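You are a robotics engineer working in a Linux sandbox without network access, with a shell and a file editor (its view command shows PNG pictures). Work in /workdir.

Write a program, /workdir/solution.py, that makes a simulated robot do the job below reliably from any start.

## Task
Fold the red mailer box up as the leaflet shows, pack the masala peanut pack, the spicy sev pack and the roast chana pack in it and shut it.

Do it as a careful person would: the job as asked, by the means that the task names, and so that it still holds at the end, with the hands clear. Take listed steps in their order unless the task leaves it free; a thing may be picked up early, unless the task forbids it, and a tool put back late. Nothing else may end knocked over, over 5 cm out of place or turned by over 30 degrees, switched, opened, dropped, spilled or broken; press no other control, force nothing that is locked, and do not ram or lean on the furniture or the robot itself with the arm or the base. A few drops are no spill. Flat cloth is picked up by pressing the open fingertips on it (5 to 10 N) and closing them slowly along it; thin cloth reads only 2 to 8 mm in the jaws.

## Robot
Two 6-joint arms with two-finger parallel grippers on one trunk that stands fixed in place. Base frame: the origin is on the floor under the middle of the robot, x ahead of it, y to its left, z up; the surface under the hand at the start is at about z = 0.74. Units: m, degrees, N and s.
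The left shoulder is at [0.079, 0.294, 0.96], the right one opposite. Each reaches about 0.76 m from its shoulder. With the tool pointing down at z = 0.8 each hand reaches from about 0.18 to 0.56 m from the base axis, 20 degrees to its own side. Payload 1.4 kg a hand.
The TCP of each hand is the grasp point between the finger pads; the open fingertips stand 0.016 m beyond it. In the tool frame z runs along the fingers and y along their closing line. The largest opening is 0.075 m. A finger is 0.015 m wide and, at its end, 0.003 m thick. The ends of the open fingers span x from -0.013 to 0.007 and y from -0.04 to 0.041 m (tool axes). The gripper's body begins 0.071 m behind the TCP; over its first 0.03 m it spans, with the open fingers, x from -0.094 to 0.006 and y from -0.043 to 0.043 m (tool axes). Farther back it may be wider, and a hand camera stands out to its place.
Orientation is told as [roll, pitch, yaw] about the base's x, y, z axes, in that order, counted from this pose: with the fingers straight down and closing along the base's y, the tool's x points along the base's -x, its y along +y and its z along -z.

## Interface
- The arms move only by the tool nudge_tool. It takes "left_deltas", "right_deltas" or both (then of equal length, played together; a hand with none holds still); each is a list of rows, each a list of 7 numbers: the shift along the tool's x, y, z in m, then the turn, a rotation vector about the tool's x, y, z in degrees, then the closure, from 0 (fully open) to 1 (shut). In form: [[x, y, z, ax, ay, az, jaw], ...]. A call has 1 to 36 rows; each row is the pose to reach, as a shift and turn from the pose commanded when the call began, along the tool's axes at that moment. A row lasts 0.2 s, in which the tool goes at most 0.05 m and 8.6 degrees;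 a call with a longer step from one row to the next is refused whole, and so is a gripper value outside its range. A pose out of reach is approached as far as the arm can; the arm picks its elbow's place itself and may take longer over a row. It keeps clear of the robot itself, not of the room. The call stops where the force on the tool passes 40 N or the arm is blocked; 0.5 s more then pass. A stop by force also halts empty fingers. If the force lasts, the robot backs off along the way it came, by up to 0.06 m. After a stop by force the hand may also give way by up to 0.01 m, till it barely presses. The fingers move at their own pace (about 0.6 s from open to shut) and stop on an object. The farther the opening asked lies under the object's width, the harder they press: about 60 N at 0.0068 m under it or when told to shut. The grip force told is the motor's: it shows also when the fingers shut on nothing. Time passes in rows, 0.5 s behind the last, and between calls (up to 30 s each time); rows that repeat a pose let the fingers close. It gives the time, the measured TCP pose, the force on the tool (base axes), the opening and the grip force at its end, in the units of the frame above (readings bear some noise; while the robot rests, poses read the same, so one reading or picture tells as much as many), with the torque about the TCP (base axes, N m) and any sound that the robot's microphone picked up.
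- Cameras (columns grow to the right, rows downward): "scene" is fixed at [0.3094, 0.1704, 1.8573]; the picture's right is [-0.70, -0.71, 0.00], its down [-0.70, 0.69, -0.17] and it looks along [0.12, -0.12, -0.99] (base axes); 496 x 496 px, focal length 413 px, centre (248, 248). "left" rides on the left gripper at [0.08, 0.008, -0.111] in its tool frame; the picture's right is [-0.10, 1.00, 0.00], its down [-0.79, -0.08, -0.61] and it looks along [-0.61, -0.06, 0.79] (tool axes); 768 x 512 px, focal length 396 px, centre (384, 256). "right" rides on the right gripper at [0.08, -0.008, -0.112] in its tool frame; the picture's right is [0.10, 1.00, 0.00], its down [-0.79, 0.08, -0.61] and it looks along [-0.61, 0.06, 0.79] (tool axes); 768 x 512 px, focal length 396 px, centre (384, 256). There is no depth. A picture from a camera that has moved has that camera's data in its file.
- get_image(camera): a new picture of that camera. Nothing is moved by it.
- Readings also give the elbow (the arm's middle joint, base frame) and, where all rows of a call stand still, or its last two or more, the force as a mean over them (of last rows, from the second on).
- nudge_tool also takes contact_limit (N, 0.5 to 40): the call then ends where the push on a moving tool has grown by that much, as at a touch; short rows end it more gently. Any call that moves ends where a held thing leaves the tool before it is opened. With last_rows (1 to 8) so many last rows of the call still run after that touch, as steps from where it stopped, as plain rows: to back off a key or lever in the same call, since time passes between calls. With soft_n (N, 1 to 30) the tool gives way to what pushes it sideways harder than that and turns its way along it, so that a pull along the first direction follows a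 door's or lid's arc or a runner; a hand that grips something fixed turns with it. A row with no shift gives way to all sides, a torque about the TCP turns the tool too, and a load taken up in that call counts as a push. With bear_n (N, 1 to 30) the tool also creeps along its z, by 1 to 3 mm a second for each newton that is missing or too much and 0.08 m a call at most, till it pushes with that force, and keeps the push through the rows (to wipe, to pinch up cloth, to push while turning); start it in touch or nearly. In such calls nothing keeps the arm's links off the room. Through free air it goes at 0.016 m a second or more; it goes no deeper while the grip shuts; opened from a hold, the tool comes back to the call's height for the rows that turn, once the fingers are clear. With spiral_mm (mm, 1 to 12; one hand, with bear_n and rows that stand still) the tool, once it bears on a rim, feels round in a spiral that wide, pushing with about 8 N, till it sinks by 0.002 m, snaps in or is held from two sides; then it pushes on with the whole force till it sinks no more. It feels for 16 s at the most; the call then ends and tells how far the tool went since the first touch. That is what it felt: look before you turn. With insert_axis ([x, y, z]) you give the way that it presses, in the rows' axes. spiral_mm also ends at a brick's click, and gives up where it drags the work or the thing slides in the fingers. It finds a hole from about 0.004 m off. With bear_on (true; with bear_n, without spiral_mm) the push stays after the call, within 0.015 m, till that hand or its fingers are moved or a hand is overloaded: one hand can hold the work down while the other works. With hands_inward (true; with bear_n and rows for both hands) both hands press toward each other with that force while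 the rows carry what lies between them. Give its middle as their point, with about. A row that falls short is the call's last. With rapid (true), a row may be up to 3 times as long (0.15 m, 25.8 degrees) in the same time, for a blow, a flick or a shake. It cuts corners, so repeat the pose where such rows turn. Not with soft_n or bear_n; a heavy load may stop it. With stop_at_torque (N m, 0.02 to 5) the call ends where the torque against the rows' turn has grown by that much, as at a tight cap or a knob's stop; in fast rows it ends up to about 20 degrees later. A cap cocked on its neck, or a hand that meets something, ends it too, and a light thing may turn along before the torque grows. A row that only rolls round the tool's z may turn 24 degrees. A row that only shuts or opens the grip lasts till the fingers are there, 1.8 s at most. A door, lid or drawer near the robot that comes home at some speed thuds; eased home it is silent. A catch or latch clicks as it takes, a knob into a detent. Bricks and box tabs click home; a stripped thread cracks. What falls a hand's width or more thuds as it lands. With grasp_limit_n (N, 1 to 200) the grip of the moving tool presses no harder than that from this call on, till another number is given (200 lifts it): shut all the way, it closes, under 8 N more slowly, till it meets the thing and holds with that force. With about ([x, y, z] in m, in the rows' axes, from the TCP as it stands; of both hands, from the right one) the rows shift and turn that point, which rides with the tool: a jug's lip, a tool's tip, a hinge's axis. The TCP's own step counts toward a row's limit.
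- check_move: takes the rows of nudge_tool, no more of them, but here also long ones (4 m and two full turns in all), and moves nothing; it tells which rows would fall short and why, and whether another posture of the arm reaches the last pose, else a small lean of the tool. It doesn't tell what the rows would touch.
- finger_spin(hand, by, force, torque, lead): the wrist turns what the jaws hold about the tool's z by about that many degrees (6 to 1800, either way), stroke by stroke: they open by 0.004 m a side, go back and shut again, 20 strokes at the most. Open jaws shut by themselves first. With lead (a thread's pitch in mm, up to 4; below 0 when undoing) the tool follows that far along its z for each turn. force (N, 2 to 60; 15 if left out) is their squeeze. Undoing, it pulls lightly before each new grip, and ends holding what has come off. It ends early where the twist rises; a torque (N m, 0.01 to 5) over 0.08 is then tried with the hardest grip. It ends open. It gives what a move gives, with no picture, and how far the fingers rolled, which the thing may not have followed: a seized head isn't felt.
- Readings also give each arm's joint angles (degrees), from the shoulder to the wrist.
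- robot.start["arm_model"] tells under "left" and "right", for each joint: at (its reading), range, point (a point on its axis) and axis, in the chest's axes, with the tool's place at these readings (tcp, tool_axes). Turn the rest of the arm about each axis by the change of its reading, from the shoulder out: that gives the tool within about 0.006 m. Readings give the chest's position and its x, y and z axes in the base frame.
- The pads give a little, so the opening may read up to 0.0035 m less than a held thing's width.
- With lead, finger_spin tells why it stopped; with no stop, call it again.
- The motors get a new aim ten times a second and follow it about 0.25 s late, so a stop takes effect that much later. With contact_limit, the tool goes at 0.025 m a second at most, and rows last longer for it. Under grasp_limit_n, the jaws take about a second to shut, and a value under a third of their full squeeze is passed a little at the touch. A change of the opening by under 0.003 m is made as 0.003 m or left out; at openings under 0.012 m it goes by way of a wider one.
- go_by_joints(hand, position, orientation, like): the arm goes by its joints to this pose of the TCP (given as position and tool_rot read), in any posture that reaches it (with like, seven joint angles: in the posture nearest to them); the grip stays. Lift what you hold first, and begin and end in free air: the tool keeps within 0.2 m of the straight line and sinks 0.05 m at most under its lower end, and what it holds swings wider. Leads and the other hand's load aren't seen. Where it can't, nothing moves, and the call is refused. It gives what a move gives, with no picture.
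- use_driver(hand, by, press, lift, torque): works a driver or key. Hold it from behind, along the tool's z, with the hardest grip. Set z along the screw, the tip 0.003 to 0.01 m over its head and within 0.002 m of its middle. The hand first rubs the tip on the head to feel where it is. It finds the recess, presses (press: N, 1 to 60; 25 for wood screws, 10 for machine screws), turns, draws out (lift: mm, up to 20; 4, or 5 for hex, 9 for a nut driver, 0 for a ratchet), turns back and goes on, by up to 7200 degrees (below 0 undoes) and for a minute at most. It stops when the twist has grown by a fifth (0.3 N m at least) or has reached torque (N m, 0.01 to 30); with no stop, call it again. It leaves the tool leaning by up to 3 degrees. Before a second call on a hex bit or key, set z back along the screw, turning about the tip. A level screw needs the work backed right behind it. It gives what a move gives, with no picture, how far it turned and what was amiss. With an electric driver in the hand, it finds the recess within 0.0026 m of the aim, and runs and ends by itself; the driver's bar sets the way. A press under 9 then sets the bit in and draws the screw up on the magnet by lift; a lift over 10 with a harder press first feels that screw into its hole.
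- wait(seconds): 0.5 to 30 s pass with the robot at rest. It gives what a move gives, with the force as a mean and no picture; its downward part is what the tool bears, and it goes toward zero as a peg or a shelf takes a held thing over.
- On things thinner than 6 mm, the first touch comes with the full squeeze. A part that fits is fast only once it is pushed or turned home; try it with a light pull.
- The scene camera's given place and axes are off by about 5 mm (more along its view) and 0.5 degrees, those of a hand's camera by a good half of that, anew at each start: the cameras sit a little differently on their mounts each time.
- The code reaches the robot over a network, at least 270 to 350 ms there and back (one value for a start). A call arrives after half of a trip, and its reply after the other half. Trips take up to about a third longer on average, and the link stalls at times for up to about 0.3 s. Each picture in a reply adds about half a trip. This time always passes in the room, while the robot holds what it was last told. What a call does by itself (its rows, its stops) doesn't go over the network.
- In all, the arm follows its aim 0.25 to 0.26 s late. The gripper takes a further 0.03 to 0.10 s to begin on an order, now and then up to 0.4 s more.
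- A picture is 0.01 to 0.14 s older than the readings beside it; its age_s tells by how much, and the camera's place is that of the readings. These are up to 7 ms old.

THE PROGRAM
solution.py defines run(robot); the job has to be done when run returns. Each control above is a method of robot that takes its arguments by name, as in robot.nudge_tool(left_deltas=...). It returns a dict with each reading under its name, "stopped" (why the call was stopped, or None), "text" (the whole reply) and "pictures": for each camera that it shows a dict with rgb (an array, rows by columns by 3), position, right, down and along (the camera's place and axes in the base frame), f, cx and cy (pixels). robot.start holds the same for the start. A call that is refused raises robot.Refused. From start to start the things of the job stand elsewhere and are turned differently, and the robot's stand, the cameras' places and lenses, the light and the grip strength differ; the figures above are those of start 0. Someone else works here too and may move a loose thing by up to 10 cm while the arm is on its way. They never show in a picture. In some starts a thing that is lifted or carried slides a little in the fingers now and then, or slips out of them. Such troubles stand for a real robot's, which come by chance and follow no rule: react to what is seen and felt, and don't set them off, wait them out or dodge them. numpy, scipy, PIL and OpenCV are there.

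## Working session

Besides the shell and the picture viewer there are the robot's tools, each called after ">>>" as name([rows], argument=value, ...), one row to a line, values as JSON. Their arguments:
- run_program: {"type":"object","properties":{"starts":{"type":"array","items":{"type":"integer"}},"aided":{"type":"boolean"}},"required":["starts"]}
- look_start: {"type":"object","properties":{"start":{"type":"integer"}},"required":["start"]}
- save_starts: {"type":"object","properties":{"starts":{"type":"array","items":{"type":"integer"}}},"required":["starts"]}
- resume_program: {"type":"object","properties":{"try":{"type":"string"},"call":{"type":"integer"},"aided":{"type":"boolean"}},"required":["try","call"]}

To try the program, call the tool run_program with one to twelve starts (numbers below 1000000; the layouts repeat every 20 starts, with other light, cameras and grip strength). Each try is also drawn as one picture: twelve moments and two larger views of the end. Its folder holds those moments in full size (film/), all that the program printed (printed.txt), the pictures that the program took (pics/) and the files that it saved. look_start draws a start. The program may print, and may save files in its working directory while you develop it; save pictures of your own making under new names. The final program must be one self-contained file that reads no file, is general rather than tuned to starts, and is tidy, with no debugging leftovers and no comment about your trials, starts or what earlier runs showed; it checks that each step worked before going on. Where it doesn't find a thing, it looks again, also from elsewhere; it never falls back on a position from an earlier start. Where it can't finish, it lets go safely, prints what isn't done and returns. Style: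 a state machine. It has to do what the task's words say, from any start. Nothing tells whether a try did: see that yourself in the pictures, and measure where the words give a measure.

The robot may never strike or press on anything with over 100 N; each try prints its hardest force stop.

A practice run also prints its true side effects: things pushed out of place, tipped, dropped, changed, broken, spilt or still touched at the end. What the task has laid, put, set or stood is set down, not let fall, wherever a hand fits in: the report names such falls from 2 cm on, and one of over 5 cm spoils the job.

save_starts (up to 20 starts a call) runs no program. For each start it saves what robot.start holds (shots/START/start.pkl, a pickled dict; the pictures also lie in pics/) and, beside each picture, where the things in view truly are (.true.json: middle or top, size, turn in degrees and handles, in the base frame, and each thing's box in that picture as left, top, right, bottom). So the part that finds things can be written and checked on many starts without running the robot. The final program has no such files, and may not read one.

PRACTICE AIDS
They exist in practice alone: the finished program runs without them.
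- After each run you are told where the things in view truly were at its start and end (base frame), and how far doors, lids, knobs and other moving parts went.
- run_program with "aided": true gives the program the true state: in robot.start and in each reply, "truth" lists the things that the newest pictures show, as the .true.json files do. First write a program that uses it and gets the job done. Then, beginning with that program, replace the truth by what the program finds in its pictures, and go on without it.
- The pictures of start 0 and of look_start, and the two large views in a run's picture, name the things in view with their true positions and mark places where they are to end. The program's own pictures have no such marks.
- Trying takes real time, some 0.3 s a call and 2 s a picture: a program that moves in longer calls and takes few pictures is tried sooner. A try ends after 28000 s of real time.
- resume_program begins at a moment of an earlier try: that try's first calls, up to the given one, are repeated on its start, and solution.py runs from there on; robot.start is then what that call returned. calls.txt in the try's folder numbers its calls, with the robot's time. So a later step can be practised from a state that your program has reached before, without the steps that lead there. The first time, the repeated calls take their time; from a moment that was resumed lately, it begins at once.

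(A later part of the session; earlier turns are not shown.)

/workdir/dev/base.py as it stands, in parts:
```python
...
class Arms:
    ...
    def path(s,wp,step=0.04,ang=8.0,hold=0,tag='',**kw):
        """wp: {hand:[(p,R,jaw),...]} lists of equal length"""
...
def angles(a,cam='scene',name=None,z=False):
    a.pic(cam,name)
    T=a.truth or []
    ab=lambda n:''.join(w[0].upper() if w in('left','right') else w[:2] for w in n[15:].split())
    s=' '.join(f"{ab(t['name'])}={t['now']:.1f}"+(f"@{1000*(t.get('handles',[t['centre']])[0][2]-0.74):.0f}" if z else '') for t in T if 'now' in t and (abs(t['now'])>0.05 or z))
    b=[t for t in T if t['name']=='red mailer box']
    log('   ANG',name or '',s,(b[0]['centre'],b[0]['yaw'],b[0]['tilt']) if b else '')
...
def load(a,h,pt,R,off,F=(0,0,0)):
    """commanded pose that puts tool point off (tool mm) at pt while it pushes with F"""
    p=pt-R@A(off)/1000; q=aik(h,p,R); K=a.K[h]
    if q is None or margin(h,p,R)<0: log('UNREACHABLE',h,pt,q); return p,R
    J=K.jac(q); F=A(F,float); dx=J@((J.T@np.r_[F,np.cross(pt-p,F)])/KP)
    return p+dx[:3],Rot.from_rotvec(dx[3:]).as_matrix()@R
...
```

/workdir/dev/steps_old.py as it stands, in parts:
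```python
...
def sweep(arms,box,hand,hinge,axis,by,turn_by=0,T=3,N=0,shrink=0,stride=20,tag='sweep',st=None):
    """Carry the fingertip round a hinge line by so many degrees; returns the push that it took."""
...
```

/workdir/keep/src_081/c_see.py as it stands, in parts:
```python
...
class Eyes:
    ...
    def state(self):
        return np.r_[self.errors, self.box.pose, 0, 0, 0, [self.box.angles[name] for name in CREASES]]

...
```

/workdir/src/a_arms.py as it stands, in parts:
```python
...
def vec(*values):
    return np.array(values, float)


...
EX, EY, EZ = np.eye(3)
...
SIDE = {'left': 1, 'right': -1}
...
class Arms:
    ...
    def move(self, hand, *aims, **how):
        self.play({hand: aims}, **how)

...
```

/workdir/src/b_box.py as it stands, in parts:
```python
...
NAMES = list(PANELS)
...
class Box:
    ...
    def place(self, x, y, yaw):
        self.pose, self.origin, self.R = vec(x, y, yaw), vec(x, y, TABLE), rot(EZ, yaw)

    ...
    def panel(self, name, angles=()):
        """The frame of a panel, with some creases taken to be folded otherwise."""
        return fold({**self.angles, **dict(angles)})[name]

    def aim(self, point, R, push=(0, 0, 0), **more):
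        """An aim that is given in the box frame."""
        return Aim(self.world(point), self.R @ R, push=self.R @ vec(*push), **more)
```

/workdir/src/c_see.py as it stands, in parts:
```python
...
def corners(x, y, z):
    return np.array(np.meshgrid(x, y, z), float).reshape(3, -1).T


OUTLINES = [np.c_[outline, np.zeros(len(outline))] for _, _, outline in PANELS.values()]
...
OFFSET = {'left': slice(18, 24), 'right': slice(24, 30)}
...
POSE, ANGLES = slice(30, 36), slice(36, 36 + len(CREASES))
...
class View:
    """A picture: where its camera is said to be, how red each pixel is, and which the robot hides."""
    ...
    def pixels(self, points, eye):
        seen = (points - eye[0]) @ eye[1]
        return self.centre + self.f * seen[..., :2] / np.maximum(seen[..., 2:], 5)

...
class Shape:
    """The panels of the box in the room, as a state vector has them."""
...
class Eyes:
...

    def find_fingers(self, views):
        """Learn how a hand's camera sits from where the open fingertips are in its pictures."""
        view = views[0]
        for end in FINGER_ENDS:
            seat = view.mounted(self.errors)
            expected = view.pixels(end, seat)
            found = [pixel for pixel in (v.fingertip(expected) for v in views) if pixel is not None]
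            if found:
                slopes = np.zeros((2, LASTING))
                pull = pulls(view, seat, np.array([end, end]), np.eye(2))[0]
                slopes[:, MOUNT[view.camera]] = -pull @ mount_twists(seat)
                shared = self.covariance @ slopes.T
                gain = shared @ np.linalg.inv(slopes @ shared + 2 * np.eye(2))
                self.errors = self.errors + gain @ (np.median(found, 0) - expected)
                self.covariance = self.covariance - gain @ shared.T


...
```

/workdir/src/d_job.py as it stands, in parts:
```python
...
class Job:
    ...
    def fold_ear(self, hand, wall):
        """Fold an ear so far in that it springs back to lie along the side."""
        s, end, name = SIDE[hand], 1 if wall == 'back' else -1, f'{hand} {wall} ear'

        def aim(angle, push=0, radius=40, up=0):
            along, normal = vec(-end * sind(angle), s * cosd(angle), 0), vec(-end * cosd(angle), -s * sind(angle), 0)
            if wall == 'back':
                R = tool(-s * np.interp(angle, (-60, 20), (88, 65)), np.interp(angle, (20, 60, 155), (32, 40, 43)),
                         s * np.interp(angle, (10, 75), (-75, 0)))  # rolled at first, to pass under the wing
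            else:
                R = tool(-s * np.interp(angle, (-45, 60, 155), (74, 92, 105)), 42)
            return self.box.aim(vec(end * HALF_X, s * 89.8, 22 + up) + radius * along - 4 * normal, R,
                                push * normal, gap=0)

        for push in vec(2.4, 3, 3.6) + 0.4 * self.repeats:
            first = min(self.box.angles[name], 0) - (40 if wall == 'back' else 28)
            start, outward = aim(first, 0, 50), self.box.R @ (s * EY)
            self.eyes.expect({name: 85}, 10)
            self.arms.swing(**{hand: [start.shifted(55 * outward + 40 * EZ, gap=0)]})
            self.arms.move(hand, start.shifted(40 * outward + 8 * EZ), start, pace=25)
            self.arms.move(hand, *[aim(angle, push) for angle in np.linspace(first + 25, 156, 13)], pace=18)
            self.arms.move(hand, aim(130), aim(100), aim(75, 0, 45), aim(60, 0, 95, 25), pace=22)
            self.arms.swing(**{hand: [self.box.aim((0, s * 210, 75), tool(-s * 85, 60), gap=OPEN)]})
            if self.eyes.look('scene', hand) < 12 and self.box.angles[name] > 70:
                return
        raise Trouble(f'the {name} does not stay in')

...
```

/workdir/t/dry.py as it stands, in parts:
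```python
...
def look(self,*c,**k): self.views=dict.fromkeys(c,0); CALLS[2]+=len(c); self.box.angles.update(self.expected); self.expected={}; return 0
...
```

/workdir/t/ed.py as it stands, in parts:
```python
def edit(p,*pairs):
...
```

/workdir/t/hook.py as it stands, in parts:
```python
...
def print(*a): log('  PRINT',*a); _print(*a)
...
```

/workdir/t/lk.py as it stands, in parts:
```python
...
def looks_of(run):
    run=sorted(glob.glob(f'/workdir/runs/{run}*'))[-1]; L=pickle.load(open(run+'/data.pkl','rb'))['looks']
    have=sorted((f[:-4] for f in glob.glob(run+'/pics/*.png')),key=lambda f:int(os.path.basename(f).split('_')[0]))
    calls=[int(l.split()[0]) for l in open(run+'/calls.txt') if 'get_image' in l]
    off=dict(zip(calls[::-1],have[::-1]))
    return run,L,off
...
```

View /tmp/v.png

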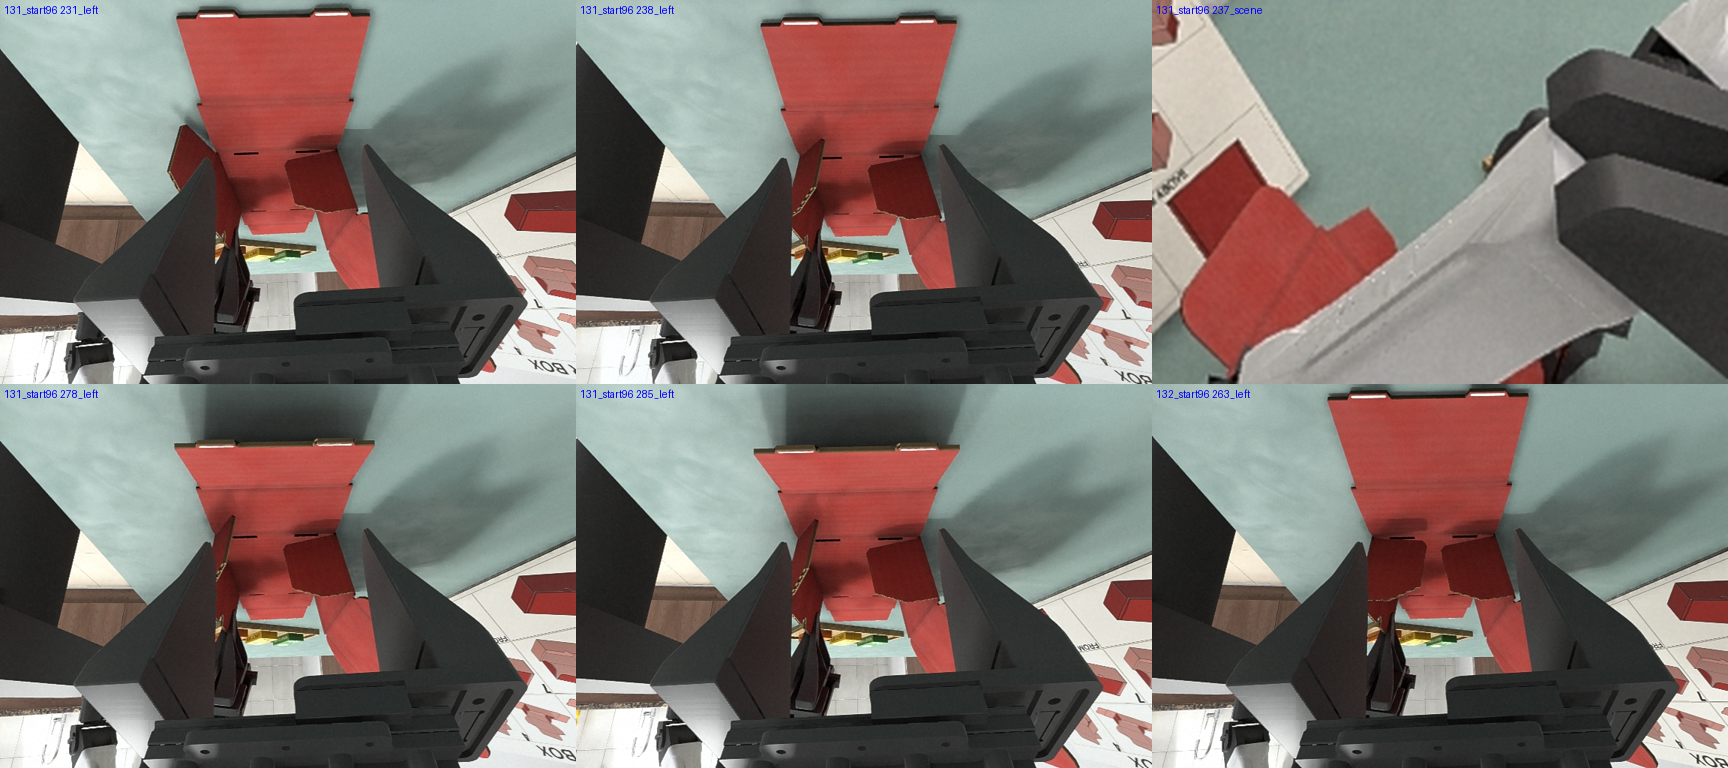

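```bash
cd /workdir && cat t/lk.py | head -40; sed -n 56,148p src/c_see.py; ls runs/*/data.pkl | wc -l; ls runs/*/data.pkl | tail -60 | sed 's/runs.//;s/.data.pkl//' | tr '\n' ' '
```

```text
"""lk.py RUN N..: overlays of the looks that end at these call numbers"""
exec(open('/workdir/t/h.py').read())
def load_view(run,n,cam,reading,off=0):
    f=off[n]; assert f.endswith(cam)
    pic=json.load(open(f+'.json')); pic['rgb']=cv2.imread(f+'.png')[...,::-1]
    return View(cam,pic,reading)
def looks_of(run):
    run=sorted(glob.glob(f'/workdir/runs/{run}*'))[-1]; L=pickle.load(open(run+'/data.pkl','rb'))['looks']
    have=sorted((f[:-4] for f in glob.glob(run+'/pics/*.png')),key=lambda f:int(os.path.basename(f).split('_')[0]))
    calls=[int(l.split()[0]) for l in open(run+'/calls.txt') if 'get_image' in l]
    off=dict(zip(calls[::-1],have[::-1]))
    return run,L,off
def views_of(run,l,off):
    V=[load_view(run,n,c,r,off) for n,c,r in l['views']]
    for v in V: v.mask_robot(l['prior'])
    return V
if __name__=='__main__':
    run,L,off=looks_of(sys.argv[1]); ims=[]
    for n in map(int,sys.argv[2:]):
        l=[l for l in L if l['views'][-1][0]==n][-1]
        ims+=[overlay(v,l['state'],label=str(n)) for v in views_of(run,l,off)]
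    sheet(ims,3,0.6)
class View:
    """A picture: where its camera is said to be, how red each pixel is, and which the robot hides."""

    def __init__(self, camera, picture, reading):
        self.camera, self.reading = camera, reading
        self.rgb = cv2.GaussianBlur(picture['rgb'].astype(np.float32), (0, 0), 0.8)
        r, g, b = self.rgb.transpose(2, 0, 1)
        self.red = np.clip((r - g - np.abs(g - b)) / (r + 12), 0, 1)
        self.f, self.centre = picture['f'], vec(picture['cx'], picture['cy']) - 0.5
        self.seat = vec(*picture['position']) * 1000, np.c_[picture['right'], picture['down'], picture['along']]
        if camera in HANDS:
            p, R = read_pose(reading, camera)
            self.seat = R.T @ (self.seat[0] - p), R.T @ self.seat[1]
        self.scale = 4 if camera in HANDS else 1

    def mounted(self, state):
        """The camera's place and axes on what carries it."""
        (at, axes), error = self.seat, state[MOUNT[self.camera]]
        return at + axes @ error[:3], axes @ turn(error[3:])

    def eye(self, state, play=0):
        """The camera's place and axes in the room."""
        at, axes = self.mounted(state)
        if self.camera not in HANDS:
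            return at, axes
        p, R = true_pose(self.reading, self.camera, state[OFFSET[self.camera]] + play)
        return p + R @ at, R @ axes

    def pixels(self, points, eye):
        seen = (points - eye[0]) @ eye[1]
        return self.centre + self.f * seen[..., :2] / np.maximum(seen[..., 2:], 5)

    def rays(self, pixels, eye):
        return np.c_[(pixels - self.centre) / self.f, np.ones(len(pixels))] @ eye[1].T

    def on_level(self, pixel, eye, z):
        ray = self.rays([pixel], eye)[0]
        return eye[0] + ray * (z - eye[0][2]) / ray[2]

    def mask_robot(self, state):
        """Mark the pixels that the arms may hide, and weigh the others as card or not card."""
        eye, self.hidden = self.eye(state), np.zeros(self.red.shape, np.uint8)
        for hand in HANDS:
            p, R = true_pose(self.reading, hand, state[OFFSET[hand]])
            finger = FINGER + (0, self.reading[hand + '_grip_width'] * 500, 0)
            parts = [p + part @ R.T for part in (finger, finger * (1, -1, 1), *GRIPPER)]
            joints, axes = forward(hand, read_joints(self.reading, hand))[2:]
            joints[5] += 70 * SIDE[hand] * axes[4]  # the wrist's motor
            parts += [np.r_[a + 45 * BALL, b + 45 * BALL] for a, b in zip(joints[1:], joints[2:])]
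            for part in parts[:3] if hand == self.camera else parts:
                part = (part[:, None] + BALL * (2.5 if hand == self.camera else 10)).reshape(-1, 3)
                part = part[(part - eye[0]) @ eye[1][:, 2] > 12]
                if len(part) > 2:
                    cv2.fillConvexPoly(self.hidden, cv2.convexHull(self.pixels(part, eye).astype(np.int32)), 1)
        self.weight = cv2.resize(np.clip((self.red - 0.33) * 8, -1, 1) * (1 - self.hidden), None,
                                 fx=1 / self.scale, fy=1 / self.scale, interpolation=cv2.INTER_AREA)

    def shadow(self, outlines, eye):
        """The small picture's pixels that these flat shapes cover."""
        image = np.zeros(self.weight.shape, np.uint8)
        pixels = ((self.pixels(np.concatenate(outlines), eye) + 0.5) / self.scale - 0.5) * 8
        for polygon in np.split(np.clip(pixels, -3e4, 3e4).astype(np.int32), np.cumsum([*map(len, outlines)])[:-1]):
            cv2.fillPoly(image, [polygon], 1, shift=3)
        return image

    def cover(self, outlines, eye):
        """How well the shapes cover what is red and nothing else."""
        return float(np.vdot(self.shadow(outlines, eye), self.weight))

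    def red_ends(self, pixels, ways, reach):
        """How far out from each pixel the red ends, and whether it does so clearly."""
        steps = np.arange(-reach - 3, reach + 4.0)
        x, y = (pixels[:, None] + steps[:, None] * ways[:, None]).transpose(2, 0, 1)
        red = np.minimum(map_coordinates(self.red, (y, x), order=1, mode='nearest'), 0.55)
        hidden = map_coordinates(self.hidden, (y, x), order=0, cval=1)
        drop = (red[:, :-4] + red[:, 1:-3] - red[:, 3:-1] - red[:, 4:]) / 2
        drop *= (hidden[:, :-4] + hidden[:, 4:] == 0) & (red[:, :-4] > 0.3)
        best = 1 + np.argmax((drop * (1 - 0.4 * (steps[2:-2] / reach) ** 2))[:, 1:-1], 1)
        before, peak, after = (drop[np.arange(len(best)), best + k] for k in (-1, 0, 1))
        fine = np.clip((before - after) / np.minimum(2 * (before - 2 * peak + after), -1e-3), -1, 1)
        return steps[best + 2] + fine, peak > 0.17

    def fingertip(self, near):
        """The pixel at which a dark finger, coming from the picture's lower edge, ends."""
        left, top = near.astype(int) - (30, 28)
        patch = self.rgb[top:top + 80, left:left + 60].max(2)
        dark, bright = np.percentile(patch[65:], 20), np.median(patch[:30])
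        labels = cv2.connectedComponents((patch < (dark + bright) / 2).astype(np.uint8))[1]
        rows, columns = np.nonzero(labels == 1 + np.argmax(np.bincount(labels[65:].ravel(), minlength=2)[1:]))
        if bright < 1.3 * dark or len(rows) < 300 or rows.min() < 2:
            return None
        end = rows < rows.min() + 4
        return (left + columns[end].mean(), top + rows.min()) if 10 < end.sum() < 60 else None
136
111_start51 111_start52 113_start44 113_start54 113_start56 114_start41 114_start44 114_start54 114_start56 115_start56 116_start44 116_start48 116_start54 116_start56 116_start58 116_start59 116_start60 116_start61 116_start62 116_start63 117_start44 117_start61 117_start64 117_start65 117_start66 117_start67 117_start68 117_start69 117_start70 117_start71 118_start44 118_start64 118_start67 118_start70 118_start72 118_start73 118_start74 118_start75 119_start44 119_start64 119_start76 119_start77 119_start78 119_start79 120_start79 121_start79 122_start79 123_start44 123_start64 123_start76 123_start77 123_start80 123_start81 124_start79 125_start79 127_start82 127_start87 128_start87 131_start96 132_start96 
```

```bash
cd /workdir && cat > t/eardata.py <<'E'
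exec(open('/workdir/t/lk.py').read().split("if __name__")[0])
D=[]
for f in sorted(glob.glob('/workdir/runs/*/data.pkl')):
    name=f.split('/')[-2]
    if int(name[:3])<108: continue
    try: run,L,off=looks_of(name)
    except Exception as e: print(name,e); continue
    seen=set()
    for l in L:
        if not l['tag'].startswith('fold_ear'): continue
        n,c,r=l['views'][-1]
        if n in seen or c=='scene' or l['truth'] is None or n not in off: continue
        seen.add(n)
        if len(l['state'])<ANGLES.stop+6: continue
        D.append(dict(run=name,n=n,cam=c,reading=r,file=off[n],state=l['state'],truth=l['truth'][0]))
pickle.dump(D,open('/tmp/ears.pkl','wb')); print(len(D), len({d['run'][4:] for d in D}))
print(D[0]['truth'], len(D[0]['state']), ANGLES)
E
python t/eardata.py 2>&1 | tail -8
```

```text
225 39
{'right front ear': -21.9, 'front': 81.3, 'left inner': -0.0, 'right outer': 0.4, 'left top': 0.0, 'left outer': 0.1, 'right top': 0.1, 'left front ear': -21.9, 'back': 80.1, 'left back ear': 84.9, 'right back ear': -40.9} 64 slice(36, 52, None)
```

```bash
cd /workdir && cat > t/eartest.py <<'E'
exec(open('/workdir/t/lk.py').read().split("if __name__")[0])
D=pickle.load(open('/tmp/ears.pkl','rb'))
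AN=np.arange(50,126,2.5)
def profile(view,state,name):
    eye=view.eye(state,state[-6:]); k=NAMES.index(name); j=ANGLES.start+k-1
    s=SIDE[name.split()[0]]; e=1 if 'back' in name else -1
    out=[]
    for a in AN:
        st=state.copy(); st[j]=a; sh=Shape(st); R,t=sh.turns[k],sh.shifts[k]
        v=[]
        for y in (137,147):
            pts=np.array([(e*x,s*y,0) for x in range(66,100,4)])@R.T+t
            px=view.pixels(pts,eye)
            v.append(map_coordinates(view.rgb[...,0],px.T[::-1],order=1,mode='nearest'))
        out.append(np.median(np.log((v[1]+5)/(v[0]+5))))
    return np.array(out)
rows=[]
for d in D:
    pic=json.load(open(d['file']+'.json')); pic['rgb']=cv2.imread(d['file']+'.png')[...,::-1]
    v=View(d['cam'],pic,d['reading'])
    for w in ('front','back'):
        name=f"{d['cam']} {w} ear"
        if name not in d['truth']: continue
        p=profile(v,d['state'],name); rows.append((d['run'],d['n'],name,d['truth'][name],p,d['file']))
pickle.dump(rows,open('/tmp/earrows.pkl','wb'))
for name in sorted({r[2] for r in rows}):
    for lab,sel in (('in',lambda t:t>65),('out',lambda t:t<=65)):
        R=[r for r in rows if r[2]==name and sel(r[3])]
        if R: print(name,lab,len(R),'max contrast pct',np.round(np.percentile([r[4].max() for r in R],[0,5,25,50,75,95,100]),2),'truth',np.round(np.percentile([r[3] for r in R],[0,5,50,100])))
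E
python t/eartest.py
```

```text
left back ear in 118 max contrast pct [0.3 0.3 0.4 0.4 0.5 0.5 0.5] truth [81. 82. 85. 94.]
left front ear in 57 max contrast pct [0.2 0.3 0.3 0.4 0.5 0.5 0.5] truth [80. 82. 85. 88.]
left front ear out 61 max contrast pct [0.1 0.1 0.1 0.1 0.1 0.2 0.2] truth [-23. -22. -20.  33.]
right back ear in 19 max contrast pct [0.3 0.3 0.3 0.3 0.4 0.4 0.5] truth [68. 82. 85. 90.]
right front ear in 20 max contrast pct [0.2 0.2 0.2 0.3 0.3 0.3 0.3] truth [82. 82. 85. 86.]
right front ear out 43 max contrast pct [0.  0.1 0.1 0.1 0.1 0.1 0.1] truth [-27. -25. -22.  -9.]
```

```bash
cd /workdir && python - <<'E'
import pickle,numpy as np
rows=pickle.load(open('/tmp/earrows.pkl','rb')); AN=np.arange(50,126,2.5)
np.set_printoptions(precision=2,suppress=True,linewidth=220)
for name in sorted({r[2] for r in rows}):
    for lab,sel in (('in',lambda t:t>65),('out',lambda t:t<=65)):
        R=[r for r in rows if r[2]==name and sel(r[3])]
        if R:
            P=np.array([r[4] for r in R])
            print(name,lab,len(R),'max',np.percentile(P.max(1),[0,5,50,95,100]),'in 70..110',np.percentile(P[:,8:25].max(1),[0,5,50,95,100]),'arg',np.percentile(AN[P.argmax(1)],[0,10,50,90,100]))
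            print('   med',np.median(P,0)[::2])
for r in rows:
    if 0<r[3]<75: print(r[:4],r[4][::2])
E
```

```text
left back ear in 118 max [0.28 0.33 0.42 0.49 0.51] in 70..110 [0.28 0.33 0.42 0.48 0.5 ] arg [ 75.    80.    86.25 115.   120.  ]
   med [0.01 0.01 0.03 0.01 0.02 0.3  0.37 0.38 0.37 0.37 0.36 0.36 0.34 0.33 0.29 0.1 ]
left front ear in 57 max [0.16 0.27 0.39 0.52 0.54] in 70..110 [0.16 0.27 0.39 0.52 0.54] arg [72.5 72.5 75.  83.5 92.5]
   med [-0.01 -0.   -0.01  0.02  0.14  0.36  0.31  0.29  0.26  0.26  0.24  0.25  0.23  0.22  0.16  0.01]
left front ear out 61 max [0.08 0.1  0.13 0.18 0.22] in 70..110 [0.02 0.03 0.05 0.08 0.14] arg [ 50.   52.5  57.5 125.  125. ]
   med [ 0.08  0.11  0.09  0.06  0.03  0.01 -0.   -0.02 -0.01 -0.01  0.02  0.03  0.05  0.07  0.09  0.09]
right back ear in 19 max [0.28 0.3  0.35 0.43 0.5 ] in 70..110 [0.28 0.3  0.35 0.43 0.5 ] arg [ 75.   75.  100.  110.  112.5]
   med [-0.03 -0.03 -0.01 -0.03  0.13  0.34  0.33  0.33  0.33  0.33  0.34  0.34  0.34  0.29  0.06  0.02]
right front ear in 20 max [0.19 0.21 0.27 0.31 0.33] in 70..110 [0.19 0.21 0.27 0.31 0.33] arg [ 95.    99.75 106.25 110.   115.  ]
   med [-0.02 -0.    0.    0.03  0.15  0.23  0.24  0.25  0.24  0.26  0.25  0.26  0.26  0.19  0.03  0.03]
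right front ear out 43 max [0.02 0.05 0.07 0.1  0.11] in 70..110 [-0.01 -0.    0.    0.02  0.02] arg [50.  50.  50.  52.5 55. ]
   med [ 0.07  0.05  0.02  0.   -0.01 -0.01 -0.01 -0.01 -0.   -0.    0.   -0.    0.    0.01  0.01  0.03]
('117_start44', 244, 'right back ear', 67.6) [-0.01 -0.   -0.09  0.35  0.37  0.4   0.4   0.46  0.5   0.5   0.49  0.46  0.42  0.37  0.34  0.25]
('131_start96', 209, 'left front ear', 33.3) [ 0.09  0.1   0.09  0.06  0.03 -0.   -0.03 -0.02 -0.01  0.03  0.05  0.05  0.08  0.14  0.1   0.22]
('131_start96', 247, 'left front ear', 28.4) [ 0.09  0.12  0.08  0.01 -0.01 -0.   -0.    0.03  0.01  0.04  0.05  0.07  0.09  0.1   0.14  0.18]
('131_start96', 254, 'left front ear', 29.2) [ 0.09  0.11  0.08  0.05  0.   -0.01 -0.01 -0.01  0.01  0.03  0.05  0.07  0.14  0.2   0.1   0.16]
```

```bash
cd /workdir && cat > t/eartest2.py <<'E'
exec(open('/workdir/t/lk.py').read().split("if __name__")[0])
np.set_printoptions(precision=2,suppress=True,linewidth=220)
D=pickle.load(open('/tmp/ears.pkl','rb'))
def patch(view,state,name):
    eye=view.eye(state,state[-6:]); k=NAMES.index(name); j=ANGLES.start+k-1
    s=SIDE[name.split()[0]]; e=1 if 'back' in name else -1
    st=state.copy(); st[j]=85; sh=Shape(st); R,t=sh.turns[k],sh.shifts[k]
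    pts=np.array([[(e*x,s*y,0) for y in range(126,159)] for x in range(64,104,3)])@R.T+t
    px=view.pixels(pts,eye)
    return np.log(5+map_coordinates(view.rgb[...,0],px.transpose(2,0,1)[::-1],order=1,mode='nearest'))
rows=[]
for d in D:
    pic=json.load(open(d['file']+'.json')); pic['rgb']=cv2.imread(d['file']+'.png')[...,::-1]
    v=View(d['cam'],pic,d['reading'])
    for w in ('front','back'):
        name=f"{d['cam']} {w} ear"
        if name in d['truth']: rows.append((d['run'],d['n'],name,d['truth'][name],patch(v,d['state'],name),d['file']))
pickle.dump(rows,open('/tmp/earrows2.pkl','wb'))
for gap,lo,hi in ((4,6,26),(5,6,26),(6,6,26),(6,8,24),(5,4,28)):
  print('gap',gap,lo,hi)
  for name in sorted({r[2] for r in rows}):
    for lab,sel in (('in',lambda t:t>65),('out',lambda t:t<=65)):
        R=[r for r in rows if r[2]==name and sel(r[3])]
        if not R: continue
        S=np.array([np.median(r[4][:,lo+gap:hi+1]-r[4][:,lo:hi+1-gap],0) for r in R])
        print('  ',name,lab,len(R),np.percentile(S.max(1),[0,5,50,95,100]),'at',np.percentile(126+lo+gap/2+S.argmax(1),[0,50,100]) if lab=='in' else '')
E
python t/eartest2.py
```

```text
gap 4 6 26
   left back ear in 118 [0.28 0.3  0.43 0.49 0.52] at [141. 143. 144.]
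   left front ear in 57 [0.19 0.22 0.32 0.4  0.42] at [141. 142. 144.]
   left front ear out 61 [0.03 0.03 0.04 0.06 0.06] at 
   right back ear in 19 [0.29 0.3  0.32 0.41 0.47] at [140. 143. 144.]
   right front ear in 20 [0.15 0.16 0.21 0.27 0.27] at [142. 143. 144.]
   right front ear out 43 [-0.    0.01  0.01  0.03  0.03] at 
gap 5 6 26
   left back ear in 118 [0.3  0.32 0.45 0.51 0.53] at [141.5 143.5 144.5]
   left front ear in 57 [0.2  0.23 0.33 0.41 0.43] at [140.5 142.5 144.5]
   left front ear out 61 [0.03 0.03 0.05 0.07 0.07] at 
   right back ear in 19 [0.3  0.31 0.33 0.42 0.48] at [140.5 143.5 144.5]
   right front ear in 20 [0.15 0.16 0.22 0.27 0.28] at [141.5 143.  144.5]
   right front ear out 43 [-0.    0.01  0.01  0.03  0.04] at 
gap 6 6 26
   left back ear in 118 [0.3  0.34 0.46 0.52 0.53] at [141. 143. 145.]
   left front ear in 57 [0.21 0.24 0.34 0.41 0.45] at [140. 143. 145.]
   left front ear out 61 [0.03 0.03 0.06 0.08 0.08] at 
   right back ear in 19 [0.31 0.31 0.33 0.43 0.48] at [141. 144. 145.]
   right front ear in 20 [0.15 0.18 0.23 0.28 0.29] at [141. 142. 144.]
   right front ear out 43 [-0.    0.01  0.02  0.04  0.04] at 
gap 6 8 24
   left back ear in 118 [0.3  0.34 0.46 0.52 0.53] at [141. 143. 145.]
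   left front ear in 57 [0.21 0.24 0.34 0.41 0.45] at [140. 143. 145.]
   left front ear out 61 [0.01 0.01 0.03 0.05 0.06] at 
   right back ear in 19 [0.31 0.31 0.33 0.43 0.48] at [141. 144. 145.]
   right front ear in 20 [0.15 0.18 0.23 0.28 0.29] at [141. 142. 144.]
   right front ear out 43 [-0.01 -0.    0.01  0.02  0.03] at 
gap 5 4 28
   left back ear in 118 [0.3  0.32 0.45 0.51 0.53] at [141.5 143.5 144.5]
   left front ear in 57 [0.2  0.23 0.33 0.41 0.43] at [140.5 142.5 144.5]
   left front ear out 61 [0.04 0.05 0.06 0.07 0.08] at 
   right back ear in 19 [0.3  0.31 0.33 0.42 0.48] at [140.5 143.5 144.5]
   right front ear in 20 [0.15 0.16 0.22 0.27 0.28] at [141.5 143.  144.5]
   right front ear out 43 [0.   0.02 0.04 0.06 0.07] at 
```

```bash
cd /workdir; grep -n "views\[" src/*.py | cut -c1-200
```

```text
src/c_see.py:310:            moved = [(self.search(views[0], prior, 140, 45), spread) for prior, spread in self.priors(8, tilt)]
src/c_see.py:415:        view = views[0]
src/d_job.py:211:                    views.append(self.eyes.views[hand])
```

```bash
cd /workdir && sed -n 1,300p src/d_job.py
```

```text
# ------------------------------------------------------------------------------- ways to stand

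OTHER = {'left': 'right', 'right': 'left'}
HOME = {'left': Aim((390, 440, 945), tool(-62, 62), gap=OPEN), 'right': Aim((330, -215, 945), tool(62, 60), gap=OPEN)}

# Where the box is put so that the arms reach what they fold: x, y and yaw.
TURNING_PLACE = vec(390, 190)
WALL_POSE = vec(410, 114, 93)
SIDE_POSE = {'left': vec(400, 190, 12), 'right': vec(375, 190, -3)}
FLAP_POSE = {'left': vec(412, 70, 28), 'right': vec(415, 140, -20)}
SHUT_POSE = vec(401, 64, 27)

# Views of the flat blank from which an arm's errors show best: azimuth, slope, roll and distance.
SURVEY = {'left': ((-80, 55, -20, 370), (-100, 95, 20, 310), (-10, 90, 0, 310), (100, 110, 10, 320)),
          'right': ((90, 55, 0, 390), (60, 50, -90, 340), (50, 70, -20, 320), (110, 35, 90, 370))}
PLACES_IN_BOX = dict(zip(TINTS, (33, -33, 0)))
UPRIGHT, SHUT = {'front': 90, 'back': 90.5}, {'lid': 91, 'tuck': 88}

# The way of the lid down: its angle, that of the tuck flap, and how far along and off the flap the finger is.
# The flap is bent only once the lid's crease resists enough for the lid not to run ahead.
CLOSING = ((-20, 0, 43, 3), (-5, 0, 43, 3), (8, 0, 44, 2), (17, 77, 45, 0), (25, 88, 43, 0), (32, 99, 40, 0),
           (39, 108, 38, 0), (46, 113, 37, 0), (53, 114, 37, 0), (59, 114, 36, 0), (67, 111, 33, 0))


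def gaze(point, azimuth, slope, roll, distance):
    """The aim at which a hand's camera has the point in view, clear of the fingers."""
    return Aim(point, tool(azimuth, slope, roll), vec(80, 0, -111) + distance * vec(-sind(26), 0, cosd(26)), gap=OPEN)


def steep(hand, points):
    """The steepest way in which the hand easily points at all these places."""
    azimuth = heading(np.mean(points, 0) - foot(hand))
    for slope in range(85, 34, -5):
        if all(leeway(hand, Aim(p + z * EZ, tool(azimuth, slope))) > 14 for p in points for z in (0, 40)):
            return tool(azimuth, slope)
    raise Trouble(f'the box is beyond the reach of the {hand} hand')


def scoop(hand, lean, tilt=24, yaw=0):
    """The tool as it comes at the hand's wall from outside, leaning back to get under it."""
    return rot(EZ, SIDE[hand] * yaw) @ rot(EY, SIDE[hand] * lean) @ tool(-90, 90 - tilt)


def leaning_out(hand, lean, slope=65):
    """The tool as it comes at the hand's side wall from outside."""
    return rot(EX, -SIDE[hand] * lean) @ tool(0, slope)


def lower_pad(hand):
    return vec(5, SIDE[hand] * OPEN / 2, 16)


def pack_grip(place, yaw):
    """The aims over a lying pack and at it, with the least sideways lean in which the right hand reaches them."""
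    choices = []
    for azimuth, cost in ((yaw % 180, 0), (yaw % 180 - 180, 12)):
        along = vec(cosd(azimuth), sind(azimuth), 0)
        outward = np.sign(np.cross(along, EZ) @ (place - foot('right')))
        for lean in range(0, 50, 3):
            grip = Aim(place + 5 * EZ, rot(along, -outward * lean) @ tool(azimuth, 65))
            over = grip.shifted(90 * EZ - 40 * along).turned(place, rot(along, -outward * 8))
            if all(leeway('right', grip.shifted(z * EZ)) > 8 for z in (0, 75)):
                choices.append((lean + cost, drawn_in('right', over).but(gap=64), grip))
    require(choices, 'a pack lies out of reach')
    return min(choices, key=lambda choice: choice[0])[1:]


def closed_side(side):
    return {f'{side} {part}': angle
            for part, angle in (('outer', 90), ('top', 86), ('inner', 94), ('front ear', 90), ('back ear', 90))}


def require(condition, complaint):
    if not condition:
        raise Trouble(complaint)


class Job:
    """The moves that fold and pack the box; each step begins and ends with both hands free."""

    def __init__(self, robot):
        self.arms, self.box = Arms(robot), Box(0, 0, 0)
        self.eyes = Eyes(robot, self.arms, self.box)
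        self.found, self.creased, self.packed, self.folds, self.repeats = False, False, set(), Counter(), 0
        self.taken_at = None

    # ---- what has been seen and heard

    def is_at(self, pose, within):
        return np.linalg.norm((self.box.pose - pose) * (1, 1, 1.5)) < within

    def is_folded(self, **least):
        return all(self.box.angles[name] > angle for name, angle in least.items())

    def is_back_up(self):
        """Whether the back wall has been folded far enough; a lid that is hardly bent back speaks against it."""
        if self.box.pose[2] < 45 or self.folds['back'] > 2:
            return self.is_folded(back=50)
        return self.is_folded(back=82 if self.box.angles['lid'] < -28 else 88)

    def is_closed(self, side):
        outer, top, inner = (self.box.angles[f'{side} {part}'] for part in ('outer', 'top', 'inner'))
        return self.is_locked(side) or (outer > 80 and top + inner > 165)

    def is_locked(self, side):
        return self.arms.clicks >= (2 if side == 'left' else 4)

    def is_square(self, side):
        """Whether a wing will pass inside its side; one that has been squeezed again and again may do with less."""
        least = 78 if self.creased else 91 - 2.5 * self.folds[f'{side} wing']
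        return self.box.angles[f'{side} wing'] > least

    def is_tuck_in(self):
        return self.is_folded(lid=65, tuck=72)

    def is_ajar(self):
        return self.is_folded(lid=-10, tuck=30) and not self.is_tuck_in()

    def is_shut(self):
        return self.is_tuck_in() and self.is_folded(lid=86) and self.eyes.doubt['lid'] < 4

    # ---- small moves

    def park(self, *hands):
        self.arms.swing(**{hand: [HOME[hand]] for hand in hands or HANDS})

    def inspect(self, slip=5):
        self.park()
        for side in filter(self.is_locked, HANDS):
            self.eyes.fix(closed_side(side) | (UPRIGHT if side == 'right' else {}))
        if self.found:
            self.eyes.look('scene', *HANDS, slip=slip)

    def confirm(self, hand):
        require(self.eyes.look('scene', hand) < 15, 'the box has been moved')

    def hover(self, hand, *aims):
        """Go to a place above the box and make sure that the box is still where it was."""
        self.arms.swing(**{hand: aims})
        self.confirm(hand)

    def press(self, force, confirm=False, **spots):
        """Set the shut fingertips down and lean on them."""
        arms = self.arms
        arms.swing(**{hand: [aim.shifted(45 * EZ, gap=0)] for hand, aim in spots.items()})
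        if confirm:
            self.confirm(next(iter(spots)))
        arms.play({hand: [aim.shifted(12 * EZ), aim.shifted(-4 * EZ, push=-EZ, pace=4)]
                   for hand, aim in spots.items()}, pace=15)
        for share in (0.5, 1):
            arms.play({hand: [arms.here(hand, push=-share * force * EZ)] for hand in spots}, pace=12)

    def lift(self, *hands, by=45):
        """Take the weight off the fingertips and raise them."""
        self.arms.play({hand: [self.arms.here(hand).shifted(z * EZ) for z in (0, 12, by)] for hand in hands}, pace=20)

    def lean(self, hand, force, pace=12):
        self.arms.move(hand, self.arms.here(hand, push=-force * EZ), pace=pace)

    def pinch(self, hand, force):
        self.arms.jaws(hand, 0, force)
        require(self.arms.width(hand) > 1, f'the {hand} hand has missed the card')

    def let_go(self, hand):
        self.lean(hand, 0, 15)
        self.arms.jaws(hand, 30)
        clear = self.arms.aim[hand].shifted(70 * EZ)
        self.arms.move(hand, clear, clear.shifted(self.box.R @ vec(-20, SIDE[hand] * 45, 35)))

    def back_off(self):
        """After trouble: let go, draw the hands out and up, and look at the box afresh."""
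        arms, eyes = self.arms, self.eyes
        if self.taken_at and arms.width('right') > 30:
            self.put_back()
        self.taken_at = None
        for hand in HANDS:
            arms.settle(hand)
            arms.jaws(hand, min(OPEN, max(arms.width(hand) + 10, 15)))
        for hand in HANDS:
            here = arms.here(hand)
            out = here.shifted(-50 * here.R[:, 2])
            up = out.shifted(max(0, TABLE + 200 - out.point[2]) * EZ)
            if here.point[2] < TABLE + 190:
                arms.move(hand, drawn_in(hand, out), drawn_in(hand, up), pace=20)
        eyes.doubt.update({name: max(doubt, 12) for name, doubt in eyes.doubt.items() if doubt > 2})
        self.inspect(slip=15)

    # ---- finding the box and bringing it where it is needed

    def find_blank(self):
        self.park()
        for camera in ('scene', *HANDS):
            try:
                return self.eyes.find_blank(camera)
            except Trouble:
                continue
        raise Trouble('no camera shows the flat box')

    def survey(self):
        """Look at the blank from all round, which shows how each arm and its camera are off."""
        self.find_blank()
        for hand in HANDS:
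            views = []
            for view in SURVEY[hand]:
                aim = gaze(self.box.origin, *view)
                if leeway(hand, aim) > 2:
                    self.arms.swing(**{hand: [aim]})
                    self.eyes.look(hand, slip=8)
                    views.append(self.eyes.views[hand])
            require(views, f'the box is beyond the reach of the {hand} hand')
            self.eyes.find_fingers(views)
            self.park(hand)
        self.found = True

    def shove(self, poses):
        """Slide and turn the flat blank through these poses under two pressing fingertips."""
        box = self.box
        poses = np.vstack([box.pose] + [np.linspace(a, b, 2 + int(np.linalg.norm((b - a) * (1, 1, 2)) / 20))[1:]
                                        for a, b in zip([box.pose] + poses, poses)])
        grip = rot(EZ, -(box.pose[2] + poses[-1, 2]) / 2) @ vec(0, 105, 0)
        tracks = {hand: np.array([Box(*pose).world(SIDE[hand] * grip + CARD * EZ) for pose in poses])
                  for hand in HANDS}
        self.press(12, True, **{hand: Aim(track[0], steep(hand, track)) for hand, track in tracks.items()})
        self.arms.play({hand: [self.arms.aim[hand].shifted((p - track[0]), push=12 * (0.5 * unit(way) - EZ))
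                               for p, way in zip(track, np.gradient(track, axis=0))]
                        for hand, track in tracks.items()}, pace=60)
        self.lift(*HANDS)
        box.place(*poses[-1])
        self.eyes.look('scene', 'left', slip=20)

    def place_blank(self):
        """Turn the blank in strokes, clear of the tray, till its lid points to the left."""
        for _ in range(6):
            if self.is_at(WALL_POSE, 14):
                return
            now, left = self.box.pose[2], WALL_POSE[2] - self.box.pose[2]
            then = now + np.clip(left + np.clip(left, -5, 5), -55, 55)
            poses = [vec(*TURNING_PLACE, now + 1), vec(*TURNING_PLACE, min(then, 80))] if now < 70 else []
            self.shove(poses + [vec(*WALL_POSE[:2], then)] * int(then > 80))

    def carry(self, hand, goal):
        """Slide the box to a pose by the wall that the hand pinches."""
        box, held = self.box, self.arms.aim[hand]
        grip, R = box.local(held.point), box.R.T @ held.R
        self.arms.move(hand, *[Box(*pose).aim(grip, R) for pose in np.linspace(box.pose, goal, 7)[1:]],
                       pace=25, bend=6)
        box.place(*goal)
        self.eyes.look('scene', OTHER[hand], slip=10, tilt=1)

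    def carry_by_front(self, pose):
        arms, box, R, grip = self.arms, self.box, rot(EY, -11) @ tool(-90, 84), vec(-64, 25, 38)
        over = [box.aim((130, 0, 270), tool(-90, 60))] * int(box.pose[2] > 45)
        self.hover('left', *over, box.aim(grip + (10, 0, 190), tool(-90, 66)), box.aim(grip + (-8, 0, 120), R, gap=60))
        arms.move('left', box.aim(grip + (-8, 0, 45), R), box.aim(grip, R), pace=20)
        self.pinch('left', 25)
        self.eyes.expect({'front': 78}, 6)
        self.carry('left', pose)
        arms.jaws('left', 38)
        arms.move('left', box.aim(grip + (-15, 0, 90), R), box.aim(grip + (-10, 60, 170), R))
        if pose[2] > 45:
            arms.swing(left=[box.aim((130, 0, 270), tool(-90, 60))])

    def at_side(self, hand, z, **more):
        """The aim that has a finger on either side of the hand's side wall, clear of a folded wing."""
        x = -18 if self.box.angles[f'{hand} wing'] > 45 else 8
        return self.box.aim((x, SIDE[hand] * 89.7, z), tool(0, 65), **more)

    def straddle(self, hand, z):
        aside = self.box.R @ vec(-30, SIDE[hand] * 20, 0)
        self.hover(hand, self.at_side(hand, 170, gap=38).shifted(aside), self.at_side(hand, 95, gap=38))
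        self.arms.move(hand, self.at_side(hand, 60), self.at_side(hand, z), pace=20)

    def carry_by_side(self, pose):
        self.straddle('left', 27)
        self.pinch('left', 40)
        self.carry('left', pose)

    def bring_box(self, pose):
        """See to it that the box stands at a pose, by the means that its shape allows."""
        if pose is None or self.is_at(pose, 28) or self.is_tuck_in():
            return
        if self.is_closed('left'):
            self.carry_by_side(pose)
            self.let_go('left')
        elif self.is_folded(front=55):
            self.carry_by_front(pose)
        else:
            self.place_blank()
        self.inspect()
        require(self.is_at(pose, 40), 'the box does not go where it is needed')

    # ---- front and back wall

    def round_wall(self, hand, angle, radius, push=0, lean=52, gap=0):
        """The aim that has the fingertip behind the hand's wall when that stands at an angle."""
        out = SIDE[hand] * EX
        along, normal = out * cosd(angle) + EZ * sind(angle), EZ * cosd(angle) - out * sind(angle)
        return self.box.aim(HALF_X * out + (0, 20, CARD / 2) + radius * along - 4 * normal, scoop(hand, lean),
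```

```bash
cd /workdir && cat t/ed.py && python - <<'E'
import sys; sys.path.insert(0,'t')
from ed import edit
edit('c',("""    def find_fingers(self, views):""","""    def shows_ear(self, hand, name):
        \"\"\"Whether the hand's last picture has the end of a folded ear, dark against the lit floor, in its place.\"\"\"
        view, box, (R, t) = self.views[hand], self.box, self.box.panel(name, {name: 85})
        eye = view.eye(self.errors, self.arms.offset[hand] - self.errors[OFFSET[hand]])
        across_end = corners(range(64, 104, 3), range(134, 151), 0) * np.sign(OUTLINES[NAMES.index(name)][0])
        x, y = view.pixels(box.origin + (across_end @ R.T + t) @ box.R.T, eye).T
        light = np.log(5 + map_coordinates(view.rgb[..., 0], (y, x), order=1, mode='nearest')).reshape(17, -1)
        return np.median(light[6:] - light[:-6], 1).max() > 0.09

    def find_fingers(self, views):"""))
edit('d',("""        for push in vec(2.4, 3, 3.6) + 0.4 * self.repeats:
            first = min(self.box.angles[name], 0) - (40 if wall == 'back' else 28)
            start, outward = aim(first, 0, 50), self.box.R @ (s * EY)
""","""        def sweep(angles, inset, push=0):
            \"\"\"Near the crease the finger can't slide off the ear's end; at last it has to keep clear of the wall.\"\"\"
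            return [aim(angle, push, 40 - np.interp(angle, (100, 150), (inset, 0))) for angle in angles]

        first = min(self.box.angles[name], 0) - (40 if wall == 'back' else 28)
        for push, inset in zip(vec(2.4, 3, 3.6) + 0.4 * self.repeats, vec(0, 4, 7) + 6 * (wall == 'front')):
            start, outward = aim(first, 0, 50), self.box.R @ (s * EY)
"""),
("""            self.arms.move(hand, *[aim(angle, push) for angle in np.linspace(first + 25, 156, 13)], pace=18)
            self.arms.move(hand, aim(130), aim(100), aim(75, 0, 45), aim(60, 0, 95, 25), pace=22)
""","""            self.arms.move(hand, *sweep(np.linspace(first + 25, 156, 13), inset, push), pace=18)
            self.arms.move(hand, *sweep((130, 100), inset), aim(75, 0, 45), aim(60, 0, 95, 25), pace=22)
"""),
("""            if self.eyes.look('scene', hand) < 12 and self.box.angles[name] > 70:
""","""            if self.eyes.look('scene', hand) < 12 and self.box.angles[name] > 70 and self.eyes.shows_ear(hand, name):
"""))
E
cat t/h.py | head -30; sed -n 75,90p src/b_box.py
```

```text
def edit(p,*pairs):
    p='/workdir/src/'+{'a':'a_arms','b':'b_box','c':'c_see','d':'d_job'}[p]+'.py'; s=open(p).read()
    for a,b in pairs:
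        if isinstance(a,tuple):
            i=s.index(a[0]); j=s.index(a[1],i); s=s[:i]+b+s[j:]
        else:
            assert a in s,a
            s=s.replace(a,b)
    open(p,'w').write(s)
"""offline harness for the final-form source"""
import sys,pickle,glob,json,os,time
for f in sorted(glob.glob('/workdir/src/*.py')): exec(compile(open(f).read(),f,'exec'))
np.set_printoptions(precision=1,suppress=True,linewidth=200)
TN={'front wall':'front','back wall':'back','lid':'lid','tuck flap':'tuck'}
for _s in HANDS:
    for _a,_b in(('front ear','front ear'),('back ear','back ear'),('outer wall','outer'),('wall top','top'),('inner wall','inner'),('lid wing','wing')): TN[f'{_s} {_a}']=f'{_s} {_b}'
def truth_of(start):
    T={}
    for f in glob.glob(f'/workdir/shots/{start}/pics/*.true.json'):
        d=json.load(open(f))
        for t in (d if isinstance(d,list) else d.get('things',d)): T[t['name']]=t
    return T
class Still:
    class Refused(Exception): pass
    def __init__(s,start): s.start=start
    def get_image(s,camera): return s.start
def still(st):
    r=Still(pickle.load(open(f'/workdir/shots/{st}/start.pkl','rb'))); a=Arms(r); b=Box(0,0,0); return r,a,b,Eyes(r,a,b)
def overlay(view,state,play=0,label=''):
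    im=np.clip(view.rgb[...,::-1]*(1-0.35*view.hidden[...,None]*vec(1,1,0)),0,255).astype(np.uint8).copy()
    eye=view.eye(state,play); _,_,u,n=Shape(state).edges(view,eye); off,ok=view.red_ends(u,n,3)
    for p,o,g in zip(u,off,ok): cv2.circle(im,tuple(int(v*16) for v in p),24 if view.scale>1 else 10,(0,255,0) if g and abs(o)<2 else (255,0,255),-1,shift=4)
    if view.camera!='scene': im=im[::-1,::-1].copy()
    else: im=np.pad(im,((8,8),(136,136),(0,0)))
    cv2.putText(im,label,(5,22),0,0.7,(0,255,255),2); return im
def sheet(ims,cols,scale,out='/tmp/m.png'):
    while len(ims)%cols: ims.append(ims[0]*0)
    cv2.imwrite(out,cv2.resize(np.vstack([np.hstack(ims[i:i+cols]) for i in range(0,len(ims),cols)]),None,fx=scale,fy=scale,interpolation=cv2.INTER_AREA))
        """The frame of a panel, with some creases taken to be folded otherwise."""
        return fold({**self.angles, **dict(angles)})[name]

    def aim(self, point, R, push=(0, 0, 0), **more):
        """An aim that is given in the box frame."""
        return Aim(self.world(point), self.R @ R, push=self.R @ vec(*push), **more)
```

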